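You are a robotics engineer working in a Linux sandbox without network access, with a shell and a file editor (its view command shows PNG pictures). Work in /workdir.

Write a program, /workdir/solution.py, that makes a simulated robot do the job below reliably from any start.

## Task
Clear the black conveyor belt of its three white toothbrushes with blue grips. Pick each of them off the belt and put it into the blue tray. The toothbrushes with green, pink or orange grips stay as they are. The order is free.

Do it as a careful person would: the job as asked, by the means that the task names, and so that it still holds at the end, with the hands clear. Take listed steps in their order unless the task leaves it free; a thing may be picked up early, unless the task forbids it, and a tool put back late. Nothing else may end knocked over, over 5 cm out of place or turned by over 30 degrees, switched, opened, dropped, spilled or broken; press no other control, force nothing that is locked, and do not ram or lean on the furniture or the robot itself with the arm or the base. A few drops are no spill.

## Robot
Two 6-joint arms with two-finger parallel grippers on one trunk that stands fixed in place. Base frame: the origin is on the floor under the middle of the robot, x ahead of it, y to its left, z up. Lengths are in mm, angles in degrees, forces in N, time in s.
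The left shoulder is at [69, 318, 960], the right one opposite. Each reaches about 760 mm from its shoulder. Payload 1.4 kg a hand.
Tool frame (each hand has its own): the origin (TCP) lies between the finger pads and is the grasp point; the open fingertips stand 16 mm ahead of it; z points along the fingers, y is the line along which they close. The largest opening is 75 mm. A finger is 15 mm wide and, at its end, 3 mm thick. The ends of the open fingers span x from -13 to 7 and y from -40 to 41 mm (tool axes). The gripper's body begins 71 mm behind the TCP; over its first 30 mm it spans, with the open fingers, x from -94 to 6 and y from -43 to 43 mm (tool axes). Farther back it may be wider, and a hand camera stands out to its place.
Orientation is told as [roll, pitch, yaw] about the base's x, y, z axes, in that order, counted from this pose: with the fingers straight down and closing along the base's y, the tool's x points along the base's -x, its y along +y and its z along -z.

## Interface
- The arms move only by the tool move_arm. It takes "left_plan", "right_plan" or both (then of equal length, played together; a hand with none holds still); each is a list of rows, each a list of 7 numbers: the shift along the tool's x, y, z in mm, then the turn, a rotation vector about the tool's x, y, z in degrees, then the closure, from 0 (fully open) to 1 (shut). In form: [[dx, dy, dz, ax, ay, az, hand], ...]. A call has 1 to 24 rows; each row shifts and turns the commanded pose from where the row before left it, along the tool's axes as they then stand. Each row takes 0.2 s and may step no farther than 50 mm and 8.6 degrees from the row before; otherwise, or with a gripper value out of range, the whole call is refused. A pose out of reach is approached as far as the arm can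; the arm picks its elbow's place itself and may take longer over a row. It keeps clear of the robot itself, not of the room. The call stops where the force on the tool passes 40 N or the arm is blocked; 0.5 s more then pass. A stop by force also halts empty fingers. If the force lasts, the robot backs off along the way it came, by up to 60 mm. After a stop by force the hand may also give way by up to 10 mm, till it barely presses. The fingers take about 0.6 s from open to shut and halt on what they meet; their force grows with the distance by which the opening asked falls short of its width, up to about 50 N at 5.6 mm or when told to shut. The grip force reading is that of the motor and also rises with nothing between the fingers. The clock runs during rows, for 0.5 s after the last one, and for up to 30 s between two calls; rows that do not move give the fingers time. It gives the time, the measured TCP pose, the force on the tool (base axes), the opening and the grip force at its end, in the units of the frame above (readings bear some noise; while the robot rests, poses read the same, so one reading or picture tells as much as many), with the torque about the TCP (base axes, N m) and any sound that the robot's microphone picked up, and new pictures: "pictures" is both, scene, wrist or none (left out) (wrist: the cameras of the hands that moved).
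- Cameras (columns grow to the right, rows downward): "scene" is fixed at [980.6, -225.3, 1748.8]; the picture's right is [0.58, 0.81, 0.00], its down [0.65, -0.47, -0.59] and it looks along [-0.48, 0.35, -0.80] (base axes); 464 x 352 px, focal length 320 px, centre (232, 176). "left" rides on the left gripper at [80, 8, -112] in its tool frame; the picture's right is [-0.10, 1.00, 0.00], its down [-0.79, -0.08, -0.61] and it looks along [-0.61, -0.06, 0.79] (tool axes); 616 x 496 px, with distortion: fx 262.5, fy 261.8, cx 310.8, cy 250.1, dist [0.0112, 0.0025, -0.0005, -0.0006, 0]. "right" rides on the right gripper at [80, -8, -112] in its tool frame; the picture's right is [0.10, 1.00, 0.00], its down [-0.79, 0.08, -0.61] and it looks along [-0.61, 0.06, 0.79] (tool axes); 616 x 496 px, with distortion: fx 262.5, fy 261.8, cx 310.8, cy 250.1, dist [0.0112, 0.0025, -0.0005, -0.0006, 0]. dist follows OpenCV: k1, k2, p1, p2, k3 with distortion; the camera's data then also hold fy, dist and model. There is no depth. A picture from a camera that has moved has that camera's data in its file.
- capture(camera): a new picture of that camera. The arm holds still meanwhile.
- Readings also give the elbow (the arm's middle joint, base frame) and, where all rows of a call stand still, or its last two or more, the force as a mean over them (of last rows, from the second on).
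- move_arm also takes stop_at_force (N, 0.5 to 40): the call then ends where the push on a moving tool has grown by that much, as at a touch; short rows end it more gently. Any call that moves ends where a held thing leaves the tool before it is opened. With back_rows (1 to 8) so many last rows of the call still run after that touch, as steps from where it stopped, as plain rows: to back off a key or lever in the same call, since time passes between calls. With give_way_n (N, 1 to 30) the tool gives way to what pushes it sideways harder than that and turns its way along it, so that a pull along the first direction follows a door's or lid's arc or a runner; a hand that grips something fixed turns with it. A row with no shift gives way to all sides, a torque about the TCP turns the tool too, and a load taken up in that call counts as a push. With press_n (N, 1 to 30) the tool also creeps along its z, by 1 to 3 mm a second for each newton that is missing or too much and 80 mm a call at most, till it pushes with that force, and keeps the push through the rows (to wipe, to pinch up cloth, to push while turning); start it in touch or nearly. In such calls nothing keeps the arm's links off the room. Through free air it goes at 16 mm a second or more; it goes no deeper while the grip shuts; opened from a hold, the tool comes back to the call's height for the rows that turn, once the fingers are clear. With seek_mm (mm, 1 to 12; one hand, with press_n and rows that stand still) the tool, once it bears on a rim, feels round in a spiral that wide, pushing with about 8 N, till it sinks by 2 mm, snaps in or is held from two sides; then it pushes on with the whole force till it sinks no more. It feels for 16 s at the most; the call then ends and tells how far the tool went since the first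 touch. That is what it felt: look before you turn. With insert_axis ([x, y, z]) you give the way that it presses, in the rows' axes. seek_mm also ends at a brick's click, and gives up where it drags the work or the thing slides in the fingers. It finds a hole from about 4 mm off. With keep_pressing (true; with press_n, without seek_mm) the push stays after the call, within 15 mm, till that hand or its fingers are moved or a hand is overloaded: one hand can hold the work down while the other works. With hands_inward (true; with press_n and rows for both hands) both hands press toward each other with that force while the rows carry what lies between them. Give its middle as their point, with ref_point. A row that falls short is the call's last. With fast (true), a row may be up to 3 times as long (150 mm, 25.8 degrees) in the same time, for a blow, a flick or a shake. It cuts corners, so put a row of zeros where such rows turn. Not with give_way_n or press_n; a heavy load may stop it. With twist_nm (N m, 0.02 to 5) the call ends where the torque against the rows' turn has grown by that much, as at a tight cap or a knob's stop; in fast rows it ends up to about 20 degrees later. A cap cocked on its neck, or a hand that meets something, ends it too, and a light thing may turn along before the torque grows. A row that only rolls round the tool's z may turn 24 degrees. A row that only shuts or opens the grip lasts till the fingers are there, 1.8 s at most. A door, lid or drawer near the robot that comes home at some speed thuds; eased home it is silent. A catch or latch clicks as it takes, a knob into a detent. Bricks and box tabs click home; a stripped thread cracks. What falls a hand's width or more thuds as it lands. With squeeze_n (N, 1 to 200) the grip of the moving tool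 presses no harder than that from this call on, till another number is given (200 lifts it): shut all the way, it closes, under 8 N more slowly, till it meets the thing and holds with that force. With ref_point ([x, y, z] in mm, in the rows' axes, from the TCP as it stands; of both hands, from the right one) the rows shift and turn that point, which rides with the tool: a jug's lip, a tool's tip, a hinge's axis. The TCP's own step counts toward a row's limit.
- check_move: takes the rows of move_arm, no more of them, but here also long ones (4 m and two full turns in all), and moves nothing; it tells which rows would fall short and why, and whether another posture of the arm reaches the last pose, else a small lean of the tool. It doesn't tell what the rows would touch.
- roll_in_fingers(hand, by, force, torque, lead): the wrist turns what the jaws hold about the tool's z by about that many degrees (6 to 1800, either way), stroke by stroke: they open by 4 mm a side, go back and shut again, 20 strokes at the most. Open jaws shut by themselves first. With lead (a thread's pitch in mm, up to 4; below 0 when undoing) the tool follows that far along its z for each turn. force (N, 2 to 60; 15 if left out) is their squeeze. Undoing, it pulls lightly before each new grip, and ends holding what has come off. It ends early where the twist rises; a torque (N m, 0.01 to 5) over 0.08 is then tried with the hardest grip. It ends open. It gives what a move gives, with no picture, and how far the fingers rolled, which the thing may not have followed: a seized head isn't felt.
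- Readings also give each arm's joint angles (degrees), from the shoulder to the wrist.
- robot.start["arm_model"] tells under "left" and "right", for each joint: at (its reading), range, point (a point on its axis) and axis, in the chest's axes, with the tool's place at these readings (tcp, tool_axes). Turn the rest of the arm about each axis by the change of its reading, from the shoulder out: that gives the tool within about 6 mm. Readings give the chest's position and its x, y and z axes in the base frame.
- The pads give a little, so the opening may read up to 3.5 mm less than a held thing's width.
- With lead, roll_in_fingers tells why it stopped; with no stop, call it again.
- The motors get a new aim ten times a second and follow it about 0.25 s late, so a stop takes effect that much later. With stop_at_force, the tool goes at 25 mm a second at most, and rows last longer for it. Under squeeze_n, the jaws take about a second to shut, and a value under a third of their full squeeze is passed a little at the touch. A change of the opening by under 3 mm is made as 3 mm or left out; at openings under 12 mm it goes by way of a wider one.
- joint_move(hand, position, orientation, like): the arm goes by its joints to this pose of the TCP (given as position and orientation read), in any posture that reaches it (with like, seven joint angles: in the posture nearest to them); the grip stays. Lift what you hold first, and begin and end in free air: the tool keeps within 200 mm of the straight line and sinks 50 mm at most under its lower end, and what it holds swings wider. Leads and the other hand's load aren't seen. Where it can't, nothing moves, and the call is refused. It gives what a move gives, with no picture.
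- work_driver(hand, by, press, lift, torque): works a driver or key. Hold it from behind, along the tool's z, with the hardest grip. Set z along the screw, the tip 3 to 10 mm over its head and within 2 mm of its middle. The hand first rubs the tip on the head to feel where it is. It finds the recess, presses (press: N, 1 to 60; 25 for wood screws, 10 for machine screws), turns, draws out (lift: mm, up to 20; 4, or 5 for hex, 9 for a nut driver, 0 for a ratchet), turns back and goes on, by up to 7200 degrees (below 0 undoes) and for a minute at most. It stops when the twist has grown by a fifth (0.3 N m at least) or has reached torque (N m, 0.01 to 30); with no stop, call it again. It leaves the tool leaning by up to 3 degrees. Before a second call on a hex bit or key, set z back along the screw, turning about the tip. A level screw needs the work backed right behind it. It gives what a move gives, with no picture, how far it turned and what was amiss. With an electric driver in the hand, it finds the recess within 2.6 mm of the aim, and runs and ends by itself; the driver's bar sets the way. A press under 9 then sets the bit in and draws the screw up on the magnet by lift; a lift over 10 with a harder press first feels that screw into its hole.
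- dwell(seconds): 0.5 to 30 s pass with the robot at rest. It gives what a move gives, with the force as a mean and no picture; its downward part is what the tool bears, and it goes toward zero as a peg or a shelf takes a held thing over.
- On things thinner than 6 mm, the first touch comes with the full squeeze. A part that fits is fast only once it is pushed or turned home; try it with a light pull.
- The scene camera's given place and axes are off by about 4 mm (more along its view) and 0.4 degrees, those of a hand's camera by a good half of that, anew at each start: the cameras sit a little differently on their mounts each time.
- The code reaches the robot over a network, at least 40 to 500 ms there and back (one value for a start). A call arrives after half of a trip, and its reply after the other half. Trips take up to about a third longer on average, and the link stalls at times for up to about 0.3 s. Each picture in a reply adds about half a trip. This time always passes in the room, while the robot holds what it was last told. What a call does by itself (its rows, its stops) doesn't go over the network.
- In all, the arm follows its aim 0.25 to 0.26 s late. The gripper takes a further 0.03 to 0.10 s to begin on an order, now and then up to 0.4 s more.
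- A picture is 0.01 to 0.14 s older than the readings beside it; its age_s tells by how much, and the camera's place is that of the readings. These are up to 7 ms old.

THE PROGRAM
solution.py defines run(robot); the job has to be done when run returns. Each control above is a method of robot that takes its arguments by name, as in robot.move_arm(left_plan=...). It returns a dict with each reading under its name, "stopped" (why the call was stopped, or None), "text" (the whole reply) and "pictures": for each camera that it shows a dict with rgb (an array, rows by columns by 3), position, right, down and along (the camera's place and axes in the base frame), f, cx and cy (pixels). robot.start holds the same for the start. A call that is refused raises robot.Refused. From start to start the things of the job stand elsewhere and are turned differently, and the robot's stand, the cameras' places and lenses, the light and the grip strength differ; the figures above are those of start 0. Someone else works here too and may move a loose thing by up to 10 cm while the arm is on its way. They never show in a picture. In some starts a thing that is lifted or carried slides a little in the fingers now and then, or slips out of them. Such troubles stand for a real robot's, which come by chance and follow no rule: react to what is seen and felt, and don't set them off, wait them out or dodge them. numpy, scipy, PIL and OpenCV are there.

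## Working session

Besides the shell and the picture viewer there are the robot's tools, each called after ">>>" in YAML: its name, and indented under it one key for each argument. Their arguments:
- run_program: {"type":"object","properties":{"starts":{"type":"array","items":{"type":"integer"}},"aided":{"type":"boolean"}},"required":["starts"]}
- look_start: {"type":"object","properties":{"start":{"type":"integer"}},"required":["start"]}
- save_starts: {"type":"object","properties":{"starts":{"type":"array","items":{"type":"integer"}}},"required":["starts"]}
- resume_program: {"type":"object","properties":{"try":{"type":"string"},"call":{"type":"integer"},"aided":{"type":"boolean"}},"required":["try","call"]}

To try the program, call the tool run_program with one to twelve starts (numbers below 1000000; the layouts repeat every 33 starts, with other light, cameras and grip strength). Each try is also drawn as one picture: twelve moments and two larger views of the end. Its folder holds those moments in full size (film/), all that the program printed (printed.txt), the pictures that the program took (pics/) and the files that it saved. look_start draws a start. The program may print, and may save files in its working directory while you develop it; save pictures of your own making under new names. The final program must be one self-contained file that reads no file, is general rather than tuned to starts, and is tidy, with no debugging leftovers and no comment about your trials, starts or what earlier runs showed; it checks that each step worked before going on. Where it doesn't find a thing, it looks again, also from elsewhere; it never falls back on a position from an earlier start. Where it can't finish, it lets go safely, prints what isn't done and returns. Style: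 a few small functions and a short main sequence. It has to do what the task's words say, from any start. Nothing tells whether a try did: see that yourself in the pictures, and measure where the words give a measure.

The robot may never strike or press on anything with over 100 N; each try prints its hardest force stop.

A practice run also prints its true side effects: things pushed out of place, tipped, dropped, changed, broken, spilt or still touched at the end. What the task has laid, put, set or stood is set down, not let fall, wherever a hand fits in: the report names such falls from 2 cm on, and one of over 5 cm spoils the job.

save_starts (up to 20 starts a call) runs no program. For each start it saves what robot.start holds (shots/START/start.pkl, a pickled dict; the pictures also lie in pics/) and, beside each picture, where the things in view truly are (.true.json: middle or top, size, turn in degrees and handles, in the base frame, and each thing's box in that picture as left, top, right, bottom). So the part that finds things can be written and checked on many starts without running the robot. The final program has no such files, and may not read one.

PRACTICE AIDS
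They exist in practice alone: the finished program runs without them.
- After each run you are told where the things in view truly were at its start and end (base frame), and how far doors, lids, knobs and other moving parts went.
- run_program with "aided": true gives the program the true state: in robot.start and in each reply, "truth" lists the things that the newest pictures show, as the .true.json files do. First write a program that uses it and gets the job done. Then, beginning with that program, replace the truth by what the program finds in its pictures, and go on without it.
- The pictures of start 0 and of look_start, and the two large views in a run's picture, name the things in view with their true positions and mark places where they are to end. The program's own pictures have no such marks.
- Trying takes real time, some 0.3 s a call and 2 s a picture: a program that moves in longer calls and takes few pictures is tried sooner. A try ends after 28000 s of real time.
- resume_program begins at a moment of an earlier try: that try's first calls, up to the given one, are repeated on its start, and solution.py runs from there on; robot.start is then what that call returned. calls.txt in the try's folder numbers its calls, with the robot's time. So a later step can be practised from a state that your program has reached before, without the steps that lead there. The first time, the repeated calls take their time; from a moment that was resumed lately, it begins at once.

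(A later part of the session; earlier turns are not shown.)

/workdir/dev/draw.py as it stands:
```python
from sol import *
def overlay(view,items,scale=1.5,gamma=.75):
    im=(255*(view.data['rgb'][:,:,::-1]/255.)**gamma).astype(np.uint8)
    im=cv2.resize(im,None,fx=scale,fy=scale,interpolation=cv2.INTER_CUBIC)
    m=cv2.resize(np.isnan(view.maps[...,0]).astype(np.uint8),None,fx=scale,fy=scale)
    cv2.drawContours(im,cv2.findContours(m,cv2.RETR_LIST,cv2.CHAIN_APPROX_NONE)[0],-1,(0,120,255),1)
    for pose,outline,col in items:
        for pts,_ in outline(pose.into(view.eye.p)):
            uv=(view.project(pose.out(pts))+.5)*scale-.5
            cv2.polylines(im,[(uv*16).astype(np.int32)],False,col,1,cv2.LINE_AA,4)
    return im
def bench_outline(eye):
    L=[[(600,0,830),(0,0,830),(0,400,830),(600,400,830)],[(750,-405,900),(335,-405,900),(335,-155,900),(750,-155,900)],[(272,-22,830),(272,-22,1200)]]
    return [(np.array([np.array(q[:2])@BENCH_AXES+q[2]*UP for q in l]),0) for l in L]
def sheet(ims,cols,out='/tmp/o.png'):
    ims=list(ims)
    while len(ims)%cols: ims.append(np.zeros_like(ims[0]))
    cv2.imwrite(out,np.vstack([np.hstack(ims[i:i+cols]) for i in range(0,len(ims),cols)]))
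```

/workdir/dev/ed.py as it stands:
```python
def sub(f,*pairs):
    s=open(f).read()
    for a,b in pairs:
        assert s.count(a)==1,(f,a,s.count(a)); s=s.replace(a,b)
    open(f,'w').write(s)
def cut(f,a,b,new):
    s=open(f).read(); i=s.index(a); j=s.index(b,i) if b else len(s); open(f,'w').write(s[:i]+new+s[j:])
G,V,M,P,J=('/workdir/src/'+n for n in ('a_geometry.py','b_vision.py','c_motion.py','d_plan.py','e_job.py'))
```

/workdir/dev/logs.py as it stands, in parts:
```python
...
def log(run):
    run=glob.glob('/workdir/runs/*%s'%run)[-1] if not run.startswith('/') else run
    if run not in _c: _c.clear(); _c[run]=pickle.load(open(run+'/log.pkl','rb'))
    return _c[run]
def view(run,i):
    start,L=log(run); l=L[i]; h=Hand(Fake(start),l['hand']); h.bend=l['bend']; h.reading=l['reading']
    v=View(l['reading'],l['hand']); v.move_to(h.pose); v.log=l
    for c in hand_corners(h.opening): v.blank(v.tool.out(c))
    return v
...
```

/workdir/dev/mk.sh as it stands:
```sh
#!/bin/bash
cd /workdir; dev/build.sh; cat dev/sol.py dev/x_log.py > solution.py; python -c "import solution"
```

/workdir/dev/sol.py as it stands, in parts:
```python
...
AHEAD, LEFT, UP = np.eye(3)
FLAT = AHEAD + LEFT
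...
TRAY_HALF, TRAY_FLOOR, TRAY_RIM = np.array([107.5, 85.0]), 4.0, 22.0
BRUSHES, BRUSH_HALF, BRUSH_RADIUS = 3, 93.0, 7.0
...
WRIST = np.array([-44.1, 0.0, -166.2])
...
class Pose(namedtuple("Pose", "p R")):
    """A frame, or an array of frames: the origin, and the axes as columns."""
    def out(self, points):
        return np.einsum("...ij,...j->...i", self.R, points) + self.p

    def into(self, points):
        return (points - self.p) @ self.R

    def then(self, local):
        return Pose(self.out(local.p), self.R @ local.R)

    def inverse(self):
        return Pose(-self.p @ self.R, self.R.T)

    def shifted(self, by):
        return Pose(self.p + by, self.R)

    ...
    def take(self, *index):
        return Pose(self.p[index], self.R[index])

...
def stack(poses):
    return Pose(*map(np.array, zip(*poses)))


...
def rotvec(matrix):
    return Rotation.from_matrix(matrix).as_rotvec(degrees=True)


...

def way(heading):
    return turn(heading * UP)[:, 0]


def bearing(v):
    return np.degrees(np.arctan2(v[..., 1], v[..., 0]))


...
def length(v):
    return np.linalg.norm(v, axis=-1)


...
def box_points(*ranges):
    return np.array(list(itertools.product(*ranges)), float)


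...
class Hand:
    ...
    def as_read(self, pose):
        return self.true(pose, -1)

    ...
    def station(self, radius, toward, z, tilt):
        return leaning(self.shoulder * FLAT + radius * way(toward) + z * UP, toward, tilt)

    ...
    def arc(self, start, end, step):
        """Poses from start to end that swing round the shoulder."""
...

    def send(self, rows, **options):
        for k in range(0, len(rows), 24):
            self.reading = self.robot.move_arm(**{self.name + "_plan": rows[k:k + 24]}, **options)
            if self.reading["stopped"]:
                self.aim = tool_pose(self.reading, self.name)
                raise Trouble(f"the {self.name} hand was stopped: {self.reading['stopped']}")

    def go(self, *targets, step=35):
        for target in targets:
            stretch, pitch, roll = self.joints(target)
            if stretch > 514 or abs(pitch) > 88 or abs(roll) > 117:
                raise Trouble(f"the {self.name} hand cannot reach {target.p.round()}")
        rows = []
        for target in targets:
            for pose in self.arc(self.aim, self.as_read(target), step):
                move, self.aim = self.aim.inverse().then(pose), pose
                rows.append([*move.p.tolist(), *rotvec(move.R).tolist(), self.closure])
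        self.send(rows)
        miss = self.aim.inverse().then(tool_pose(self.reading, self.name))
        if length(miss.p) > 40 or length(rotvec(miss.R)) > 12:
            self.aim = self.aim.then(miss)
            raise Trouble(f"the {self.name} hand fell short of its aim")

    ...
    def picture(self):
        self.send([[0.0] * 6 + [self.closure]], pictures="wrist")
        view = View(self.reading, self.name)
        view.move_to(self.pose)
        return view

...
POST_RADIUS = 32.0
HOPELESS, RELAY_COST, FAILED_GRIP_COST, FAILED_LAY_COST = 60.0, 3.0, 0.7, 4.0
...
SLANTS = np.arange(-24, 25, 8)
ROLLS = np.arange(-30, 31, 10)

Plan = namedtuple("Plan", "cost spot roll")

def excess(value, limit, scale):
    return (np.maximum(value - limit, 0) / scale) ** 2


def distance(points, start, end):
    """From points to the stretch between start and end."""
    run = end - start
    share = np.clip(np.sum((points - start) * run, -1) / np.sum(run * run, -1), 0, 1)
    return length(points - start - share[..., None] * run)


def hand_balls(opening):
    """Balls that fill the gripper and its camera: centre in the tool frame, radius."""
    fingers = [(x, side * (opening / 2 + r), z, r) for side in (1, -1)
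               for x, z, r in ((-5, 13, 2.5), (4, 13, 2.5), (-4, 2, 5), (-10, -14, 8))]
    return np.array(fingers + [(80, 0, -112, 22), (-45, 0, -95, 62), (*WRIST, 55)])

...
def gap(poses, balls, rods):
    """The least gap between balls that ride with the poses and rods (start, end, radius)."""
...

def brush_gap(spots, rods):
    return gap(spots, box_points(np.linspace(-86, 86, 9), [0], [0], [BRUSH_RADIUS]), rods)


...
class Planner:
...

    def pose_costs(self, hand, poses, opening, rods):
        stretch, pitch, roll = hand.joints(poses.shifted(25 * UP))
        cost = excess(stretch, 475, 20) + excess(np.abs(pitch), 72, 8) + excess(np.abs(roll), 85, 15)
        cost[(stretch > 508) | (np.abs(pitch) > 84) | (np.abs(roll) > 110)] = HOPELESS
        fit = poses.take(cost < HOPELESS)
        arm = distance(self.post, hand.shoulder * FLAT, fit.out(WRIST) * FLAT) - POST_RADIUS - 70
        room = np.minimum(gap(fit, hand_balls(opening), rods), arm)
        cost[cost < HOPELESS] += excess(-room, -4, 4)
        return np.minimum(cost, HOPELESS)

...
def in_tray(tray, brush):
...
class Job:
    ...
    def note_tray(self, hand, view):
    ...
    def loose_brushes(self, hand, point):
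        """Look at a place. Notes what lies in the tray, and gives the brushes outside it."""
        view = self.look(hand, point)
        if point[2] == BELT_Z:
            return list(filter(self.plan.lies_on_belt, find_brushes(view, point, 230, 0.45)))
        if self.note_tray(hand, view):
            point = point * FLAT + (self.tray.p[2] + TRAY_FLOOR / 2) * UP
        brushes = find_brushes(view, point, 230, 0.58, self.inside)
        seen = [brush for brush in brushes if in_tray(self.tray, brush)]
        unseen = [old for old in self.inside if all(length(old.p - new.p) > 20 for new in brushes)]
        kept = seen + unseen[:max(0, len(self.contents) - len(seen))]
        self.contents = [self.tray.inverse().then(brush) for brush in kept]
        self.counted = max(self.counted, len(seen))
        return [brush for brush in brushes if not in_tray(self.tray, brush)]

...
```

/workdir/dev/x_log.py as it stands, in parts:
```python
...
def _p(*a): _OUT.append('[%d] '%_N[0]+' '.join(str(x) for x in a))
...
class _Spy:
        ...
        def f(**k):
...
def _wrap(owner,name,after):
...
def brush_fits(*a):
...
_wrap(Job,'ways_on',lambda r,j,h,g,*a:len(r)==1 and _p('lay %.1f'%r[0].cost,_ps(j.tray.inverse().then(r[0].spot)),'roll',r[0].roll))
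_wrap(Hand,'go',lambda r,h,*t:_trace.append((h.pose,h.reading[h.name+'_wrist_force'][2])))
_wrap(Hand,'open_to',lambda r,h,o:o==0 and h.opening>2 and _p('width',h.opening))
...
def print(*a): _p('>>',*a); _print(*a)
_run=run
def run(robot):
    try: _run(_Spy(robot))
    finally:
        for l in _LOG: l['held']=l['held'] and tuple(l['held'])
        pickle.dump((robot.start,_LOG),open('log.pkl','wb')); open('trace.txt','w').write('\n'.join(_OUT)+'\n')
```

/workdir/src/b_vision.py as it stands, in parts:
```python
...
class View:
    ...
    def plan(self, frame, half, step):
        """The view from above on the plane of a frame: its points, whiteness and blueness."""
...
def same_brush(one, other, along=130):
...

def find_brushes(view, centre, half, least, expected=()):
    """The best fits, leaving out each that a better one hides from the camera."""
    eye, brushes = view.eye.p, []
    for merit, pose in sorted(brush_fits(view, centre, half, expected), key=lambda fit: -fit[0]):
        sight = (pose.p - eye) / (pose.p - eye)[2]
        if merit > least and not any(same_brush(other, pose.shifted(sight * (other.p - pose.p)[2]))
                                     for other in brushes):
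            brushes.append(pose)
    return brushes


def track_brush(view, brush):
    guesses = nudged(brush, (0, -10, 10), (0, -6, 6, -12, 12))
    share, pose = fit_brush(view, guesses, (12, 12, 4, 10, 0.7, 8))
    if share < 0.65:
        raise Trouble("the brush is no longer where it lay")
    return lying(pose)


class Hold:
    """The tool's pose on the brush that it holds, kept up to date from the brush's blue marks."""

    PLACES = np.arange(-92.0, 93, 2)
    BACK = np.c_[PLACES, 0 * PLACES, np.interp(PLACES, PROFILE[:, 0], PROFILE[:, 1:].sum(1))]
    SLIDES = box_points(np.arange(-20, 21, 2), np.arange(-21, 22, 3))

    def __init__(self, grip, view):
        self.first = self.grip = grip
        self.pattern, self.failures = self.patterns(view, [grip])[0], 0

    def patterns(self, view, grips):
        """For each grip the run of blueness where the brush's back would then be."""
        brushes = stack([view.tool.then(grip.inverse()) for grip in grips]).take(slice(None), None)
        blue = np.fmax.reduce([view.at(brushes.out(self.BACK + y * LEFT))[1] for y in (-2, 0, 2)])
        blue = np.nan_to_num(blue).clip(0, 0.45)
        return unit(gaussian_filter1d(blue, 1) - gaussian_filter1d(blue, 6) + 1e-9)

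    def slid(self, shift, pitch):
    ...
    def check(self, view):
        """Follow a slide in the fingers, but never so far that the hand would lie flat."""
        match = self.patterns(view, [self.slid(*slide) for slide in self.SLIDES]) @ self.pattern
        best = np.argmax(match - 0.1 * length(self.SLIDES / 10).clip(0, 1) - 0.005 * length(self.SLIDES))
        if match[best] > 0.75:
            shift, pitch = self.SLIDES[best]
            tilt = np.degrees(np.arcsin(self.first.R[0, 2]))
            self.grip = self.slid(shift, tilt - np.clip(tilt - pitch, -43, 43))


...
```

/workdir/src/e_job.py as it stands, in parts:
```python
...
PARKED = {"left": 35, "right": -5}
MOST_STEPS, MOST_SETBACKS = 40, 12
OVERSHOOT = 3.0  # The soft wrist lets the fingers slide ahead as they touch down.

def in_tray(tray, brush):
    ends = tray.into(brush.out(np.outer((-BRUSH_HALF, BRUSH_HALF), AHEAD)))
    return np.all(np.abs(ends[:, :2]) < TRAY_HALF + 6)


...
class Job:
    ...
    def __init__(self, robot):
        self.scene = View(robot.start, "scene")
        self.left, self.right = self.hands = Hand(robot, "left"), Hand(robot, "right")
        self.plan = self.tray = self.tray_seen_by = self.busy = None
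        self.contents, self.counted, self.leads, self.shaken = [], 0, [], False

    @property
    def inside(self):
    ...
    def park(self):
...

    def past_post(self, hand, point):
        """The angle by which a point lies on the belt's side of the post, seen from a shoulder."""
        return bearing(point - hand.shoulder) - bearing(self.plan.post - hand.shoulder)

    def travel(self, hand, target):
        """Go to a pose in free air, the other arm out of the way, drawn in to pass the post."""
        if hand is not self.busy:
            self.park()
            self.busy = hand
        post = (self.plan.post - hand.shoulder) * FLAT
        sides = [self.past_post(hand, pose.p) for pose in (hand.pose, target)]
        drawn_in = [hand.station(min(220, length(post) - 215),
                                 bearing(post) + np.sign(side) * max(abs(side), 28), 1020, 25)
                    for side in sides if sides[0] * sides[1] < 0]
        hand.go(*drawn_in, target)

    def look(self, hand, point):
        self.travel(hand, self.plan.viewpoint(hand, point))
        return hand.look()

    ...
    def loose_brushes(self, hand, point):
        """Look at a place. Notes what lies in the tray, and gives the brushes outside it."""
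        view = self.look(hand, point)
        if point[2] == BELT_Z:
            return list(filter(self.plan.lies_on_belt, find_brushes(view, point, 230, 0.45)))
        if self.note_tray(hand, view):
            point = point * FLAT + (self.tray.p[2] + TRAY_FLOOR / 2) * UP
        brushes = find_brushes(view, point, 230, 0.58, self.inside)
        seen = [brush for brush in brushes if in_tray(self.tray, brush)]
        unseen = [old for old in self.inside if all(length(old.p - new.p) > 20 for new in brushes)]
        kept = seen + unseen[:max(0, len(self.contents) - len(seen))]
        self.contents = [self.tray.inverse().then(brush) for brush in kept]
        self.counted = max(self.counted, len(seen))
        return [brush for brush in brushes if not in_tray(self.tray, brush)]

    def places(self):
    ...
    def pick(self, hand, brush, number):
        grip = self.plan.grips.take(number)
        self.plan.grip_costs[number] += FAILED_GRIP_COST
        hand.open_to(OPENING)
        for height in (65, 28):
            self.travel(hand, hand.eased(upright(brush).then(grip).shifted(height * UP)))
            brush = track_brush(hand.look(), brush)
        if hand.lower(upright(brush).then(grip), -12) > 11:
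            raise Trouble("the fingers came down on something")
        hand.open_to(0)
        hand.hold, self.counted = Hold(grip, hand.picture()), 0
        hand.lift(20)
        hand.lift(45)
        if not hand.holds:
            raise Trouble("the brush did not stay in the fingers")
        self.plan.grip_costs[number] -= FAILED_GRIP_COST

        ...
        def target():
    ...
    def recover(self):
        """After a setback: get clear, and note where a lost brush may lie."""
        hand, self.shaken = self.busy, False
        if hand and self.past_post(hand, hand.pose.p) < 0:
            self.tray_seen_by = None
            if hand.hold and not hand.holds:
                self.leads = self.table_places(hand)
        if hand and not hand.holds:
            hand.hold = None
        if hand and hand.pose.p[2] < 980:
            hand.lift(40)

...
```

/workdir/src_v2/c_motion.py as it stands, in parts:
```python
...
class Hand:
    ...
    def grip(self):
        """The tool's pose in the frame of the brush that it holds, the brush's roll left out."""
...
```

```bash
cd /workdir; cat > dev/t_settle.py <<'EOF'
import sys,re,glob; sys.path.insert(0,'/workdir/dev')
from logs import *
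for run in sorted(sum([glob.glob('/workdir/runs/%s*'%a) for a in sys.argv[1:]],[])):
    start,L=log(run)
    for i,l in enumerate(L):
        B=[(f[1],Pose(*f[3])) for f in l['fits'] if f[0][0]=='b' and 'centre' in l and f[1]>.6]
        T=[(f[1],Pose(*f[3])) for f in l['fits'] if f[0][0]=='t']
        if not B or not T or l['centre'][2]>880: continue
        tray=T[-1][1]; v=view(run,i); eye=tray.into(v.eye.p); out=[]
        for m,b in B:
            if not in_tray(tray,b): continue
            q=tray.inverse().then(b); ends=q.out(np.outer((-93,93),AHEAD)); d=length(ends-eye); far=ends[d.argmax()]
            s=(far-eye)/(far-eye)[2]; sh=s*(11-far[2]); sg=np.sign(far[0]); mid=(q.p-eye)/(q.p-eye)[2]*(11-q.p[2])
            out.append('y%4.0f z%3.0f x%5.1f mid%5.1f far%5.1f |'%(q.p[1],q.p[2],sg*q.p[0],sg*(q.p+mid)[0],sg*(q.p+sh)[0]))
        if out: print(run[-7:],'%2d'%i,'eye',eye.round(),*sorted(out,key=lambda o:float(o[1:5])))
EOF
python dev/t_settle.py 016
```

```text
start72 14 eye [212.0  -2.0 263.0] y -31 z 13 x -4.3 mid -3.0 far -2.5 |
start72 21 eye [211.0   4.0 263.0] y -31 z 13 x -4.6 mid -2.8 far -2.2 | y  18 z 13 x -2.7 mid -1.1 far -0.6 |
start72 28 eye [208.0   1.0 262.0] y -32 z 13 x -4.5 mid -2.7 far -2.1 | y  17 z 13 x -3.1 mid -1.1 far -0.4 | y  53 z 13 x -2.6 mid -0.7 far -0.0 |
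start73 11 eye [-181.0 151.0 254.0] y -15 z 13 x -2.3 mid -0.8 far  1.3 |
start73 18 eye [-184.0 153.0 254.0] y -15 z 13 x -2.4 mid -0.8 far  1.3 | y  22 z 10 x -1.2 mid -1.6 far -0.6 |
start73 25 eye [-179.0 155.0 253.0] y -14 z 13 x -2.5 mid -0.8 far  1.5 | y  23 z 11 x -1.5 mid -1.7 far -0.5 | y  58 z 11 x -2.8 mid -2.9 far -1.6 |
start75 18 eye [-142.0 203.0 249.0] y -11 z 13 x  7.4 mid  8.8 far 10.6 |
start75 25 eye [-142.0 200.0 251.0] y -16 z 10 x-18.6 mid-19.1 far-18.7 | y  23 z 12 x -2.8 mid -2.4 far -1.2 |
start75 32 eye [-148.0 203.0 249.0] y -17 z 10 x-18.1 mid-18.8 far-18.3 | y  23 z 12 x -2.8 mid -2.4 far -1.2 | y  54 z  6 x -4.6 mid -7.8 far -8.8 |
start77 13 eye [233.0 215.0 205.0] y -21 z 12 x  5.7 mid  7.4 far  6.3 |
start77 20 eye [234.0 215.0 205.0] y -22 z 11 x  6.6 mid  7.0 far  5.6 | y   2 z 11 x  4.1 mid  4.4 far  2.9 |
start77 29 eye [238.0 218.0 213.0] y -21 z 12 x  6.5 mid  7.1 far  5.6 | y   2 z 11 x  5.1 mid  4.7 far  2.8 |
start77 30 eye [289.0 297.0 268.0] y -23 z 11 x  5.3 mid  5.3 far  2.0 | y   1 z 10 x  1.8 mid  1.2 far -2.1 |
start77 31 eye [204.0 249.0 233.0] y -20 z 12 x  6.0 mid  7.2 far  5.2 | y   3 z 12 x  3.9 mid  4.5 far  2.2 |
start77 32 eye [-53.0 298.0 221.0] y -25 z  9 x -6.5 mid -6.9 far -6.8 | y   7 z 13 x -6.7 mid -6.1 far -4.1 |
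start77 33 eye [  9.0 390.0 248.0] y -25 z 11 x  7.0 mid  6.9 far  6.1 | y   6 z 14 x  5.5 mid  5.7 far  6.1 |
start77 34 eye [-70.0 325.0 250.0] y -25 z  9 x -6.2 mid -6.8 far -6.2 | y   5 z 12 x -5.1 mid -4.8 far -2.9 |
start78 11 eye [ 21.0 267.0 239.0] y -45 z 12 x  4.5 mid  4.6 far  4.7 |
start78 18 eye [ 21.0 269.0 238.0] y -46 z 13 x  3.4 mid  3.6 far  3.9 | y  -3 z 13 x -0.6 mid -0.8 far  0.6 |
start78 25 eye [ 20.0 269.0 238.0] y -47 z 13 x  3.3 mid  3.5 far  3.8 | y  -2 z 14 x -0.5 mid -0.8 far  0.8 | y  37 z 14 x  3.3 mid  3.0 far  4.7 |
start79 11 eye [ 19.0 245.0 250.0] y -21 z 15 x -0.4 mid -0.1 far  0.6 |
start79 20 eye [ 25.0 246.0 251.0] y -19 z 16 x -0.8 mid -0.3 far  0.7 | y  23 z 17 x -3.1 mid -2.6 far -1.2 |
start79 27 eye [ 24.0 244.0 248.0] y -19 z 15 x -0.8 mid -0.4 far  0.5 | y  23 z 16 x -3.0 mid -2.6 far -1.3 | y  61 z 14 x -0.8 mid -0.5 far  0.0 |
start80 11 eye [293.0  35.0 231.0] y -11 z 11 x  3.7 mid  4.1 far  3.0 |
start80 26 eye [288.0  32.0 231.0] y -11 z 12 x  3.4 mid  4.2 far  2.9 | y  22 z  7 x 10.7 mid  5.5 far  2.4 |
start80 30 eye [292.0  32.0 237.0] y -11 z 12 x  3.5 mid  4.2 far  3.2 | y  22 z  7 x 10.6 mid  5.4 far  2.5 |
start80 31 eye [389.0  78.0 259.0] y -13 z 10 x  6.0 mid  4.0 far  2.8 | y  21 z  9 x  8.3 mid  5.4 far  4.0 |
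start80 32 eye [295.0  92.0 210.0] y -14 z 10 x  5.7 mid  3.6 far  2.0 | y  19 z  5 x 13.5 mid  4.5 far  1.0 |
start80 33 eye [ 98.0 257.0 222.0] y -12 z 11 x  4.9 mid  5.1 far  5.2 | y  24 z 12 x  6.1 mid  6.6 far  6.8 |
start80 34 eye [176.0 280.0 256.0] y -13 z 11 x  4.5 mid  4.2 far  3.2 | y  26 z 15 x  4.1 mid  7.0 far  7.5 |
start80 35 eye [ 78.0 311.0 247.0] y -11 z 12 x  4.8 mid  5.0 far  5.2 | y  28 z 16 x  4.7 mid  6.5 far  8.5 |
start81 13 eye [ 85.0 248.0 233.0] y -19 z 11 x -1.5 mid -1.3 far -1.7 |
start81 20 eye [ 85.0 249.0 233.0] y -18 z 12 x -1.4 mid -1.1 far -1.1 | y   9 z  9 x  1.2 mid  0.5 far -0.9 |
start81 27 eye [ 85.0 248.0 233.0] y -19 z 12 x -1.4 mid -1.0 far -1.2 | y   9 z 10 x  0.8 mid  0.3 far -0.9 | y  47 z 10 x  0.3 mid -0.2 far -1.3 |
start82 11 eye [-176.0 236.0 227.0] y -11 z 14 x -2.0 mid  0.4 far  3.1 |
start82 18 eye [-176.0 233.0 229.0] y -11 z 14 x -2.2 mid  0.6 far  3.5 | y  25 z 15 x -0.6 mid  3.0 far  6.3 |
start82 25 eye [-177.0 234.0 229.0] y -12 z 14 x -2.3 mid  0.6 far  3.5 | y  25 z 16 x -1.0 mid  3.0 far  6.5 | y  59 z 12 x -1.7 mid -0.7 far  1.2 |
start83 11 eye [107.0 246.0 235.0] y -23 z 10 x  0.2 mid -0.1 far -1.0 |
start83 18 eye [108.0 247.0 235.0] y -24 z 10 x  0.7 mid  0.1 far -1.3 | y  24 z 12 x -2.3 mid -1.9 far -2.3 |
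start83 25 eye [108.0 246.0 234.0] y -25 z  9 x  1.5 mid  0.7 far -0.8 | y  23 z 11 x -1.2 mid -1.2 far -2.0 | y  58 z  8 x -3.8 mid -5.0 far -6.9 |
start97 11 eye [131.0 268.0 218.0] y -18 z 12 x -0.9 mid -0.6 far -3.4 |
start97 18 eye [131.0 270.0 218.0] y -18 z 11 x -0.6 mid -0.5 far -3.4 | y  22 z 13 x -4.0 mid -3.0 far -5.2 |
start97 25 eye [133.0 267.0 220.0] y -17 z 12 x -1.2 mid -0.6 far -3.2 | y  23 z 13 x -4.4 mid -3.1 far -5.1 | y  61 z 15 x -6.1 mid -3.8 far -5.2 |
start98 11 eye [274.0  98.0 219.0] y -16 z  8 x  7.6 mid  3.4 far  0.7 |
start98 18 eye [299.0 105.0 202.0] y -16 z  8 x  8.9 mid  3.4 far -0.4 | y   9 z  7 x 10.7 mid  4.9 far  1.1 |
start98 25 eye [275.0  95.0 218.0] y -17 z  7 x  9.4 mid  3.4 far  0.2 | y   9 z  8 x  9.4 mid  4.8 far  2.1 | y  35 z  7 x  8.1 mid  2.7 far -0.2 |
```

```bash
cd /workdir; python dev/logs.py 016_start75 1.3 2 30 31 23 24
```

```text
(no output)
```

View /tmp/o.png

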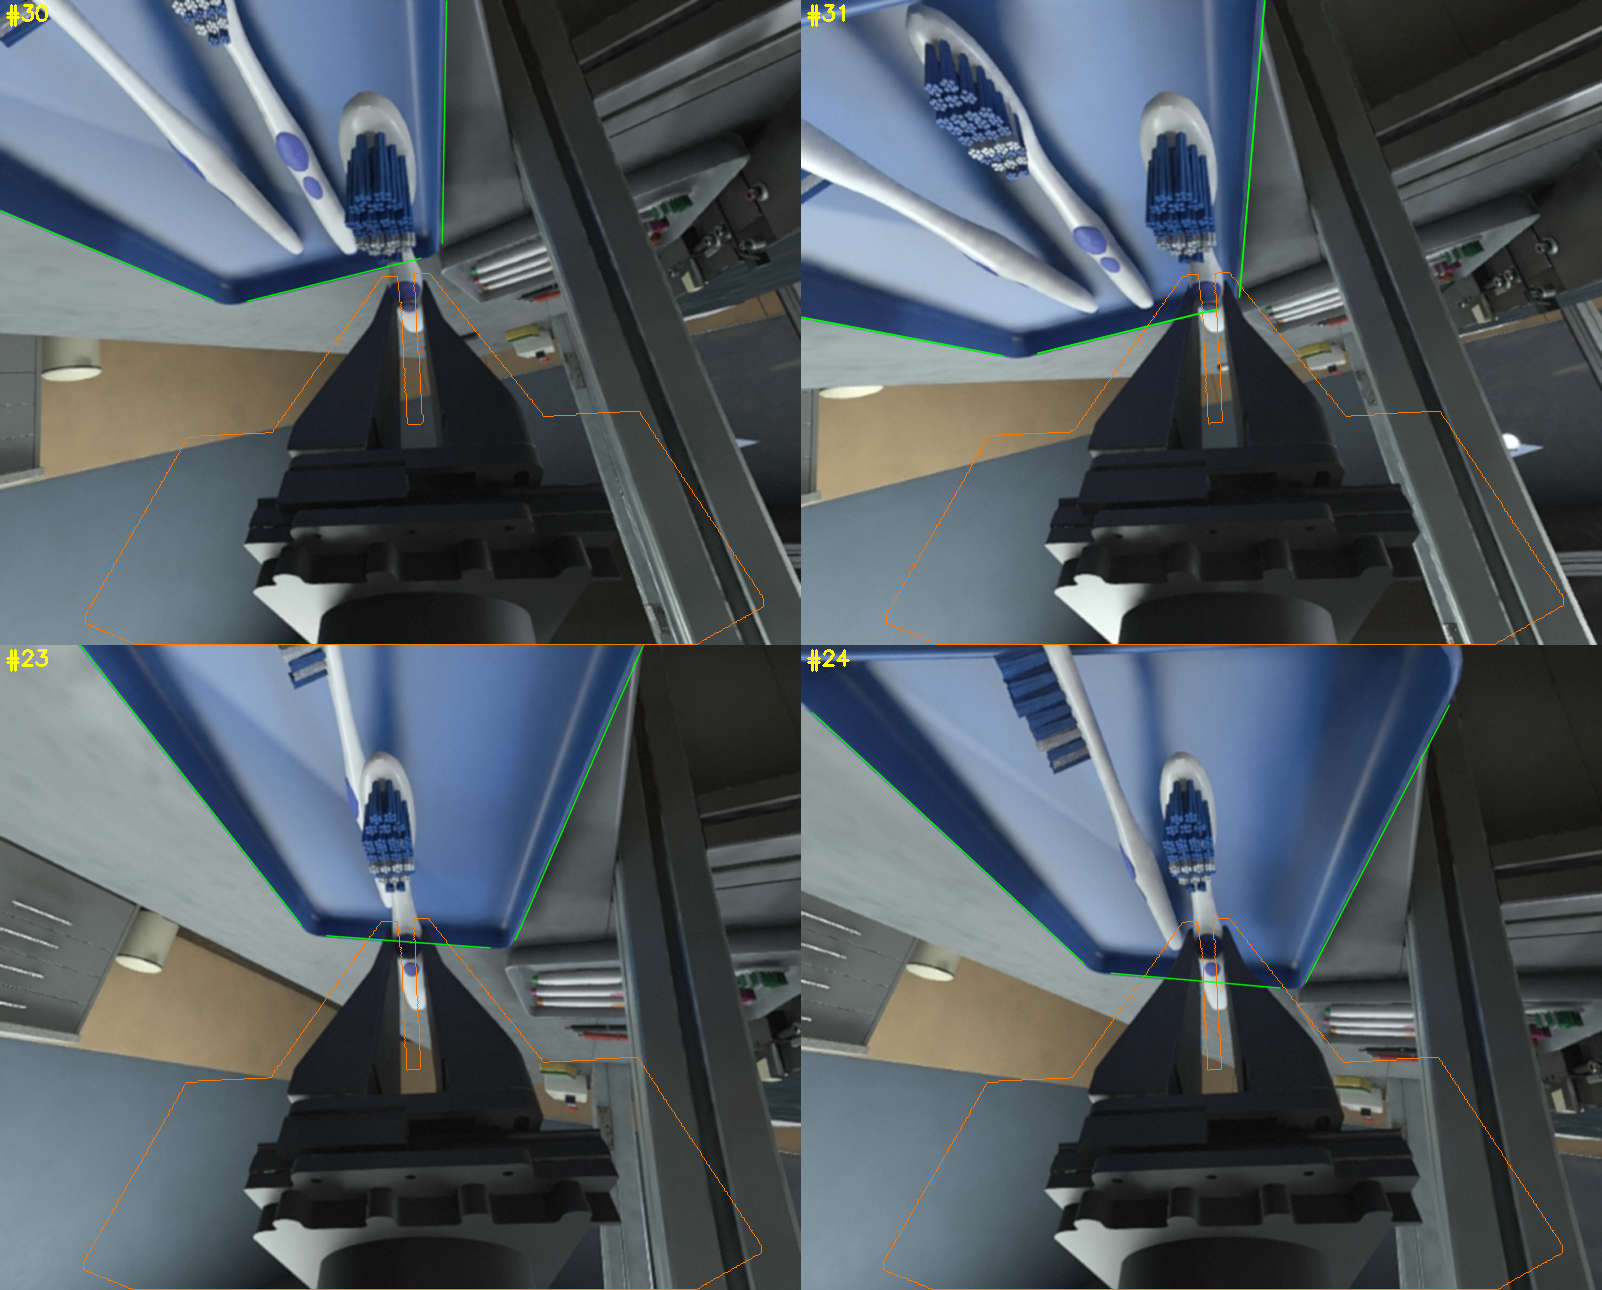

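```bash
cd /workdir; cp -r src src_v3; cd dev; cat > /tmp/e1.py <<'EOF'
from ed import *
sub(G,('''def way(heading):''','''def sighted(pose, eye, z):
    """The pose, moved along the line of sight to a height."""
    sight = pose.p - eye
    return pose.shifted(sight * (z - pose.p[2]) / sight[2])


def way(heading):'''))
cut(V,'def find_brushes(','def track_brush','''def find_brushes(view, centre, half, least, expected=()):
    """The best fits, leaving out each that a better one hides from the camera."""
    brushes = []
    for merit, pose in sorted(brush_fits(view, centre, half, expected), key=lambda fit: -fit[0]):
        hidden = any(same_brush(other, sighted(pose, view.eye.p, other.p[2])) for other in brushes)
        if merit > least and not hidden:
            brushes.append(pose)
    return brushes


''')
sub(V,('''    SLIDES = box_points(np.arange(-20, 21, 2), np.arange(-21, 22, 3))

    def __init__(self, grip, view):
        self.first = self.grip = grip
        self.pattern, self.failures = self.patterns(view, [grip])[0], 0
''','''    SLIDES = box_points(np.arange(-16, 17, 2), np.arange(-18, 19, 3))

    def __init__(self, grip, view, marks_show):
        self.first = self.grip = grip
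        self.pattern, self.failures = self.patterns(view, [grip])[0] * marks_show, 0
'''),
('''        best = np.argmax(match - 0.1 * length(self.SLIDES / 10).clip(0, 1) - 0.005 * length(self.SLIDES))
        if match[best] > 0.75:''','''        size = length(self.SLIDES)
        best = np.argmax(match - 0.01 * size.clip(0, 10) - 0.005 * size)
        if match[best] > 0.8:'''))
sub(M,('''    def send(self, rows''','''    def path(self, poses, step):
        return [pose for leg in zip(poses, poses[1:]) for pose in self.arc(*leg, step)]

    def send(self, rows'''),
('''        for target in targets:
            for pose in self.arc(self.aim, self.as_read(target), step):
                move, self.aim = self.aim.inverse().then(pose), pose
                rows.append([*move.p.tolist(), *rotvec(move.R).tolist(), self.closure])
''','''        for pose in self.path([self.aim, *map(self.as_read, targets)], step):
            move, self.aim = self.aim.inverse().then(pose), pose
            rows.append([*move.p.tolist(), *rotvec(move.R).tolist(), self.closure])
'''))
sub(P,('''def brush_gap(spots, rods):
    return gap(spots, box_points(np.linspace(-86, 86, 9), [0], [0], [BRUSH_RADIUS]), rods)
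''','''def brush_gap(spots, rods):
    return gap(spots, BRUSH_BALLS, rods)
'''),
('''ROLLS = np.arange(-30, 31, 10)
''','''ROLLS = np.arange(-30, 31, 10)
BRUSH_BALLS = box_points(np.linspace(-86, 86, 9), [0], [0], [BRUSH_RADIUS])
'''),
('''    def pose_costs(self, hand''','''    def room(self, hand, poses, balls, rods):
        arm = distance(self.post, hand.shoulder * FLAT, poses.out(WRIST) * FLAT) - POST_RADIUS - 70
        return np.minimum(gap(poses, balls, rods), arm)

    def side(self, hand, point):
        """Seen from a shoulder: 1 on the belt's side of the post, -1 on the table's."""
        return np.sign(bearing(point - hand.shoulder) - bearing(self.post - hand.shoulder))

    def round_post(self, hand, target):
        """Two poses by which a hand passes the post on a short, low way that leaves room."""
        balls, toward = hand_balls(hand.opening), bearing(self.post - hand.shoulder)
        if hand.holds:
            held = np.c_[hand.hold.grip.into(BRUSH_BALLS[:, :3]), BRUSH_BALLS[:, 3]]
            balls = np.vstack([balls, held])

        def cost(stations):
            poses = stack(hand.path([hand.pose, *stations, target], 40))
            tight = excess(-self.room(hand, poses, balls, [self.post_rod]), -25, 2)
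            return length(np.diff(poses.p, axis=0)).sum() + tight.sum()

        return min(([hand.station(radius, toward + self.side(hand, end.p) * angle,
                                  np.interp(radius, (185, 260), (1020, 985)), 25)
                     for end in (hand.pose, target)]
                    for radius in range(185, 340, 25) for angle in (15, 25, 35, 45)), key=cost)

    def pose_costs(self, hand'''),
('''        fit = poses.take(cost < HOPELESS)
        arm = distance(self.post, hand.shoulder * FLAT, fit.out(WRIST) * FLAT) - POST_RADIUS - 70
        room = np.minimum(gap(fit, hand_balls(opening), rods), arm)
        cost[cost < HOPELESS] += excess(-room, -4, 4)
''','''        fit = cost < HOPELESS
        cost[fit] += excess(-self.room(hand, poses.take(fit), hand_balls(opening), rods), -4, 4)
'''))
cut(J,'    def past_post(','    def look(','''    def travel(self, hand, target):
        """Go to a pose in free air, with the other arm out of the way."""
        if hand is not self.busy:
            self.park()
            self.busy = hand
        if self.plan.side(hand, hand.pose.p) == self.plan.side(hand, target.p):
            hand.go(target)
        else:
            hand.go(*self.plan.round_post(hand, target), target, step=48)

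''')
sub(J,('self.past_post(hand, hand.pose.p) < 0','self.plan.side(hand, hand.pose.p) < 0'),
('''def in_tray(tray, brush):
    ends = tray.into(brush.out(np.outer((-BRUSH_HALF, BRUSH_HALF), AHEAD)))
    return np.all(np.abs(ends[:, :2]) < TRAY_HALF + 6)
''','''def in_tray(tray, brush, leeway=6):
    ends = tray.into(brush.out(np.outer((-BRUSH_HALF, BRUSH_HALF), AHEAD)))
    return np.all(np.abs(ends[:, :2]) < TRAY_HALF + leeway)


def on_rim(tray, brush, eye):
    """Whether a brush that is in the tray reaches too far out to lie flat between the walls."""
    return not in_tray(tray, sighted(brush, eye, tray.p[2] + TRAY_FLOOR + BRUSH_RADIUS), -7)
'''),
('''        self.contents, self.counted, self.leads, self.shaken = [], 0, [], False
''','''        self.contents, self.counted, self.leads, self.shaken = [], 0, [], False
        self.touch_ups = 0
'''),
('''        seen = [brush for brush in brushes if in_tray(self.tray, brush)]
''','''        seen = [brush for brush in brushes if in_tray(self.tray, brush)]
        if self.tray_seen_by is hand and self.touch_ups < MOST_TOUCH_UPS:
            flat = [brush for brush in seen if not on_rim(self.tray, brush, view.eye.p)]
            seen, self.touch_ups = flat, self.touch_ups + (len(flat) < len(seen))
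'''),
('''        return [brush for brush in brushes if not in_tray(self.tray, brush)]
''','''        return [brush for brush in brushes if all(brush is not other for other in seen)]
'''),
('MOST_STEPS, MOST_SETBACKS = 40, 12','MOST_STEPS, MOST_SETBACKS, MOST_TOUCH_UPS = 40, 12, 3'),
('Hold(grip, hand.picture()), 0','Hold(grip, hand.picture(), brush.R[2, 2] > 0.7), 0'))
sub('/workdir/dev/x_log.py',('''    try: _run(_Spy(robot))''','''    if 'scene' not in robot.start['pictures']: robot.start=robot.capture(camera='scene')
    try: _run(_Spy(robot))'''),
("_wrap(Hand,'go'","""def _rp(r,s,h,t):
    poses=stack(h.path([h.pose,*r,t],20)); balls=hand_balls(h.opening)
    if h.holds: balls=np.vstack([balls,np.c_[h.hold.grip.into(BRUSH_BALLS[:,:3]),BRUSH_BALLS[:,3]]])
    _p('route','D%.0f r%.0f a%.0f room %.0f'%(length((s.post-h.shoulder)*FLAT),length((r[0].p-h.shoulder)*FLAT),abs(r[0].heading-r[1].heading)/2,s.room(h,poses,balls,[s.post_rod]).min()),'held' if h.holds else '')
_wrap(Planner,'round_post',_rp)
_wrap(Hand,'go'"""))
EOF
python /tmp/e1.py 2>&1 || PYTHONPATH=. python /tmp/e1.py; cd ..; dev/mk.sh; grep -n "recover" -A12 src/e_job.py | head -30
```

```text
Traceback (most recent call last):
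  File "/tmp/e1.py", line 1, in <module>
    from ed import *
ModuleNotFoundError: No module named 'ed'
207:    def recover(self):
208-        """After a setback: get clear, and note where a lost brush may lie."""
209-        hand, self.shaken = self.busy, False
210-        if hand and self.plan.side(hand, hand.pose.p) < 0:
211-            self.tray_seen_by = None
212-            if hand.hold and not hand.holds:
213-                self.leads = self.table_places(hand)
214-        if hand and not hand.holds:
215-            hand.hold = None
216-        if hand and hand.pose.p[2] < 980:
217-            hand.lift(40)
218-
219-    def step(self):
--
222:            self.recover()
223-        if self.plan is None:
224-            self.get_bearings()
225-        if self.busy and self.busy.holds:
226-            self.deliver(self.busy)
227-            return True
228-        return self.fetch()
229-
230-    def leave(self):
231-        """Lay on the table what a hand still holds, and draw back."""
232-        hand = self.busy
233-        if hand and hand.holds:
234-            self.lay(hand, self.plan.onto_table(hand, stack([hand.hold.grip]), self.tray, self.inside)[0])
```

```bash
cd /workdir/dev; cat > /tmp/e2.py <<'EOF'
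from ed import *
sub(J,('''        if self.note_tray(hand, view):
            point = point''','''        tray_shows = self.note_tray(hand, view)
        if tray_shows:
            point = point'''),('if self.tray_seen_by is hand and self.touch_ups','if tray_shows and self.touch_ups'))
EOF
PYTHONPATH=. python /tmp/e2.py; cd ..; dev/mk.sh; tail -5 runs/016_start75/calls.txt
```

```text
158 311.9 s move_arm
159 313.0 s move_arm
160 326.6 s move_arm
161 327.7 s move_arm
162 335.5 s move_arm
```

>>> resume_program:
  try: "016_start75"
  call: 162

```text
start 75: the program crashed; ended at 336 s after 1 calls; force stops 0; side effects: none; picture: runs/017_start75/film.png
truly, at the start (base frame, mm): blank toothbrush middle [577.0, 485.0, 909.0], turned -119.0 degrees; blue tray middle [549.0, 35.0, 841.0], turned -65.0 degrees; blank toothbrush middle [508.0, 538.0, 909.0], turned -121.0 degrees; blank toothbrush middle [415.0, 547.0, 909.0], turned -148.0 degrees
truly, at the end (base frame, mm): blank toothbrush middle [513.0, 86.0, 849.0], turned -154.0 degrees; blue tray middle [550.0, 35.0, 841.0], turned -65.0 degrees; blank toothbrush middle [537.0, 55.0, 843.0], turned -155.0 degrees; blank toothbrush middle [535.0, 19.0, 850.0], turned -158.0 degrees; blank green-grip toothbrush middle [611.0, 296.0, 843.0], turned 135.0 degrees; grey tray middle [626.0, 308.0, 841.0], turned 45.0 degrees
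Traceback (most recent call last):
  File "solution.py", line 1172, in run
    try: _run(_Spy(robot))
         ~~~~^^^^^^^^^^^^^
  File "solution.py", line 1084, in run
    job, setbacks = Job(robot), 0
                    ~~~^^^^^^^
  File "solution.py", line 885, in __init__
    self.left, self.right = self.hands = Hand(robot, "left"), Hand(robot, "right")
                                         ~~~~^^^^^^^^^^^^^^^
  File "solution.py", line 548, in __init__
    self.reading, self.aim, self.closure = robot.start, tool_pose(robot.start, name), 0.0
                                                        ~~~~~~~~~^^^^^^^^^^^^^^^^^^^
  File "solution.py", line 132, in tool_pose
    angles = Rotation.from_euler("xyz", reading[hand + "_orientation"], degrees=True)
                                        ~~~~~~~^^^^^^^^^^^^^^^^^^^^^^^
KeyError: 'left_orientation'
```

```bash
cd /workdir/dev; python - <<'EOF'
from ed import *
sub('/workdir/dev/x_log.py',("robot.start=robot.capture(camera='scene')","robot.start['pictures'].update(robot.capture(camera='scene')['pictures'])"))
EOF
cd ..; dev/mk.sh
```

```text
(no output)
```

>>> resume_program:
  try: "016_start75"
  call: 162

```text
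start 75: the program ran to its end; ended at 521 s after 77 calls; force stops 0; side effects: none; picture: runs/018_start75/film.png
truly, at the start (base frame, mm): blank toothbrush middle [577.0, 485.0, 909.0], turned -119.0 degrees; blue tray middle [549.0, 35.0, 841.0], turned -65.0 degrees; blank toothbrush middle [508.0, 538.0, 909.0], turned -121.0 degrees; blank toothbrush middle [415.0, 547.0, 909.0], turned -148.0 degrees
truly, at the end (base frame, mm): blank toothbrush middle [515.0, 94.0, 843.0], turned -156.0 degrees; blue tray middle [552.0, 42.0, 841.0], turned -65.0 degrees; blank toothbrush middle [538.0, 61.0, 843.0], turned -155.0 degrees; blank toothbrush middle [566.0, -13.0, 842.0], turned -156.0 degrees; blank green-grip toothbrush middle [611.0, 296.0, 843.0], turned 135.0 degrees; grey tray middle [626.0, 308.0, 841.0], turned 45.0 degrees
Setback: the brush is no longer where it lay
Done: the brushes lie in the blue tray.
```

```bash
cd /workdir; cut -c1-220 runs/018_start75/trace.txt
```

```text
[6] bend [-0.1  1.2 -0.9]
[13] bend [-1.6  0.1  1.3]
[14] #s tray 0.88 (540,38,830 h25 p0 r0)
[14] #3 tray 1.00 (562,23,822 h25 p-0 r-1)
[16] #4 brushes
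[18] #5 brushes
[20] #6 brushes
[20] route D466 r310 a165 room 11 
[22] #7 tray 0.96 (549,28,830 h25 p-0 r0)
[22] #7 brushes 0.84(537,48,842 h-155 p0 r6) 0.78(521,75,836 h-151 p0 r7)
[24] #8 tray 0.99 (552,28,828 h25 p-1 r-1)
[24] #8 brushes 1.05(539,48,840 h-154 p0 r9) 0.95(528,74,832 h-151 p0 r8) 0.64(545,4,837 h-150 p0 r-105)
[24] choose right (545,4,837 h-150 p0 r-105) grip(17,0,10 t-35 r0)
[24] route D466 r235 a165 room 52 
[27] #9 tray 1.00 (549,37,836 h25 p-0 r0)
[27] #9 brushes 1.08(536,58,846 h-156 p0 r-2) 0.79(519,97,841 h-156 p0 r-0) 0.67(543,31,840 h-158 p0 r-54)
[27] choose right (543,31,840 h-158 p0 r-54) grip(-13,0,9 t-40 r0)
[30] #10 track 0.86 [ 8.1 -4.1  7.3] (536,25,848 h-157 p0 r-65)
[32] >> Setback: the brush is no longer where it lay
[35] #12 tray 1.00 (551,34,836 h25 p-0 r0)
[35] #12 brushes 1.09(538,55,847 h-156 p0 r-1) 1.01(524,97,840 h-157 p0 r-1) 0.69(547,29,841 h-158 p0 r-55)
[35] choose right (547,29,841 h-158 p0 r-55) grip(2,0,10 t-35 r0)
[38] #13 track 0.91 [11.1 -5.7  3.1] (536,25,847 h-157 p0 r-66)
[40] #14 track 0.69 [ 4.7 -8.3  3.5] (532,24,856 h-157 p0 r-65)
[54] lower 2/-3/22.2 -2/-0/15.9 -1/0/15.9 1/0/16.4 -1/0/8.3 0/-0/5.1 0/0/2.5 2/1/1.3 1/1/-3.3 1/0/-9.0 3/1/-10.8 5/1/-11.4 7/2/-11.9 7/1/-11.4 rot [ 0.5 -2.2 -0. ] Fz 2.6
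[55] width 11.4
[58] lay 0.5 (0,-51,11 h180 p-0 r-0) roll 0
[60] #16 tray 0.92 (550,41,837 h25 p-0 r0)
[60] #16 ttray 0.92 [1.7 6.5 0.1] (550,41,837 h25 p0 r0)
[62] #17 ttray 0.95 [-0.6  2.7  0.4] (548,43,837 h25 p0 r0)
[66] lower 0/-2/16.7 1/-1/13.6 -1/-0/6.4 -0/-0/2.1 rot [-0.1 -0.4 -0.1] Fz 2.1
[72] #18 tray 1.00 (550,43,837 h25 p-0 r0)
[72] #18 brushes 1.10(538,63,848 h-156 p0 r-1) 1.01(515,97,846 h-156 p0 r-1) 0.80(570,-6,847 h-155 p0 r-26)
[75] #19 brushes
[76] >> Done: the brushes lie in the blue tray.
```

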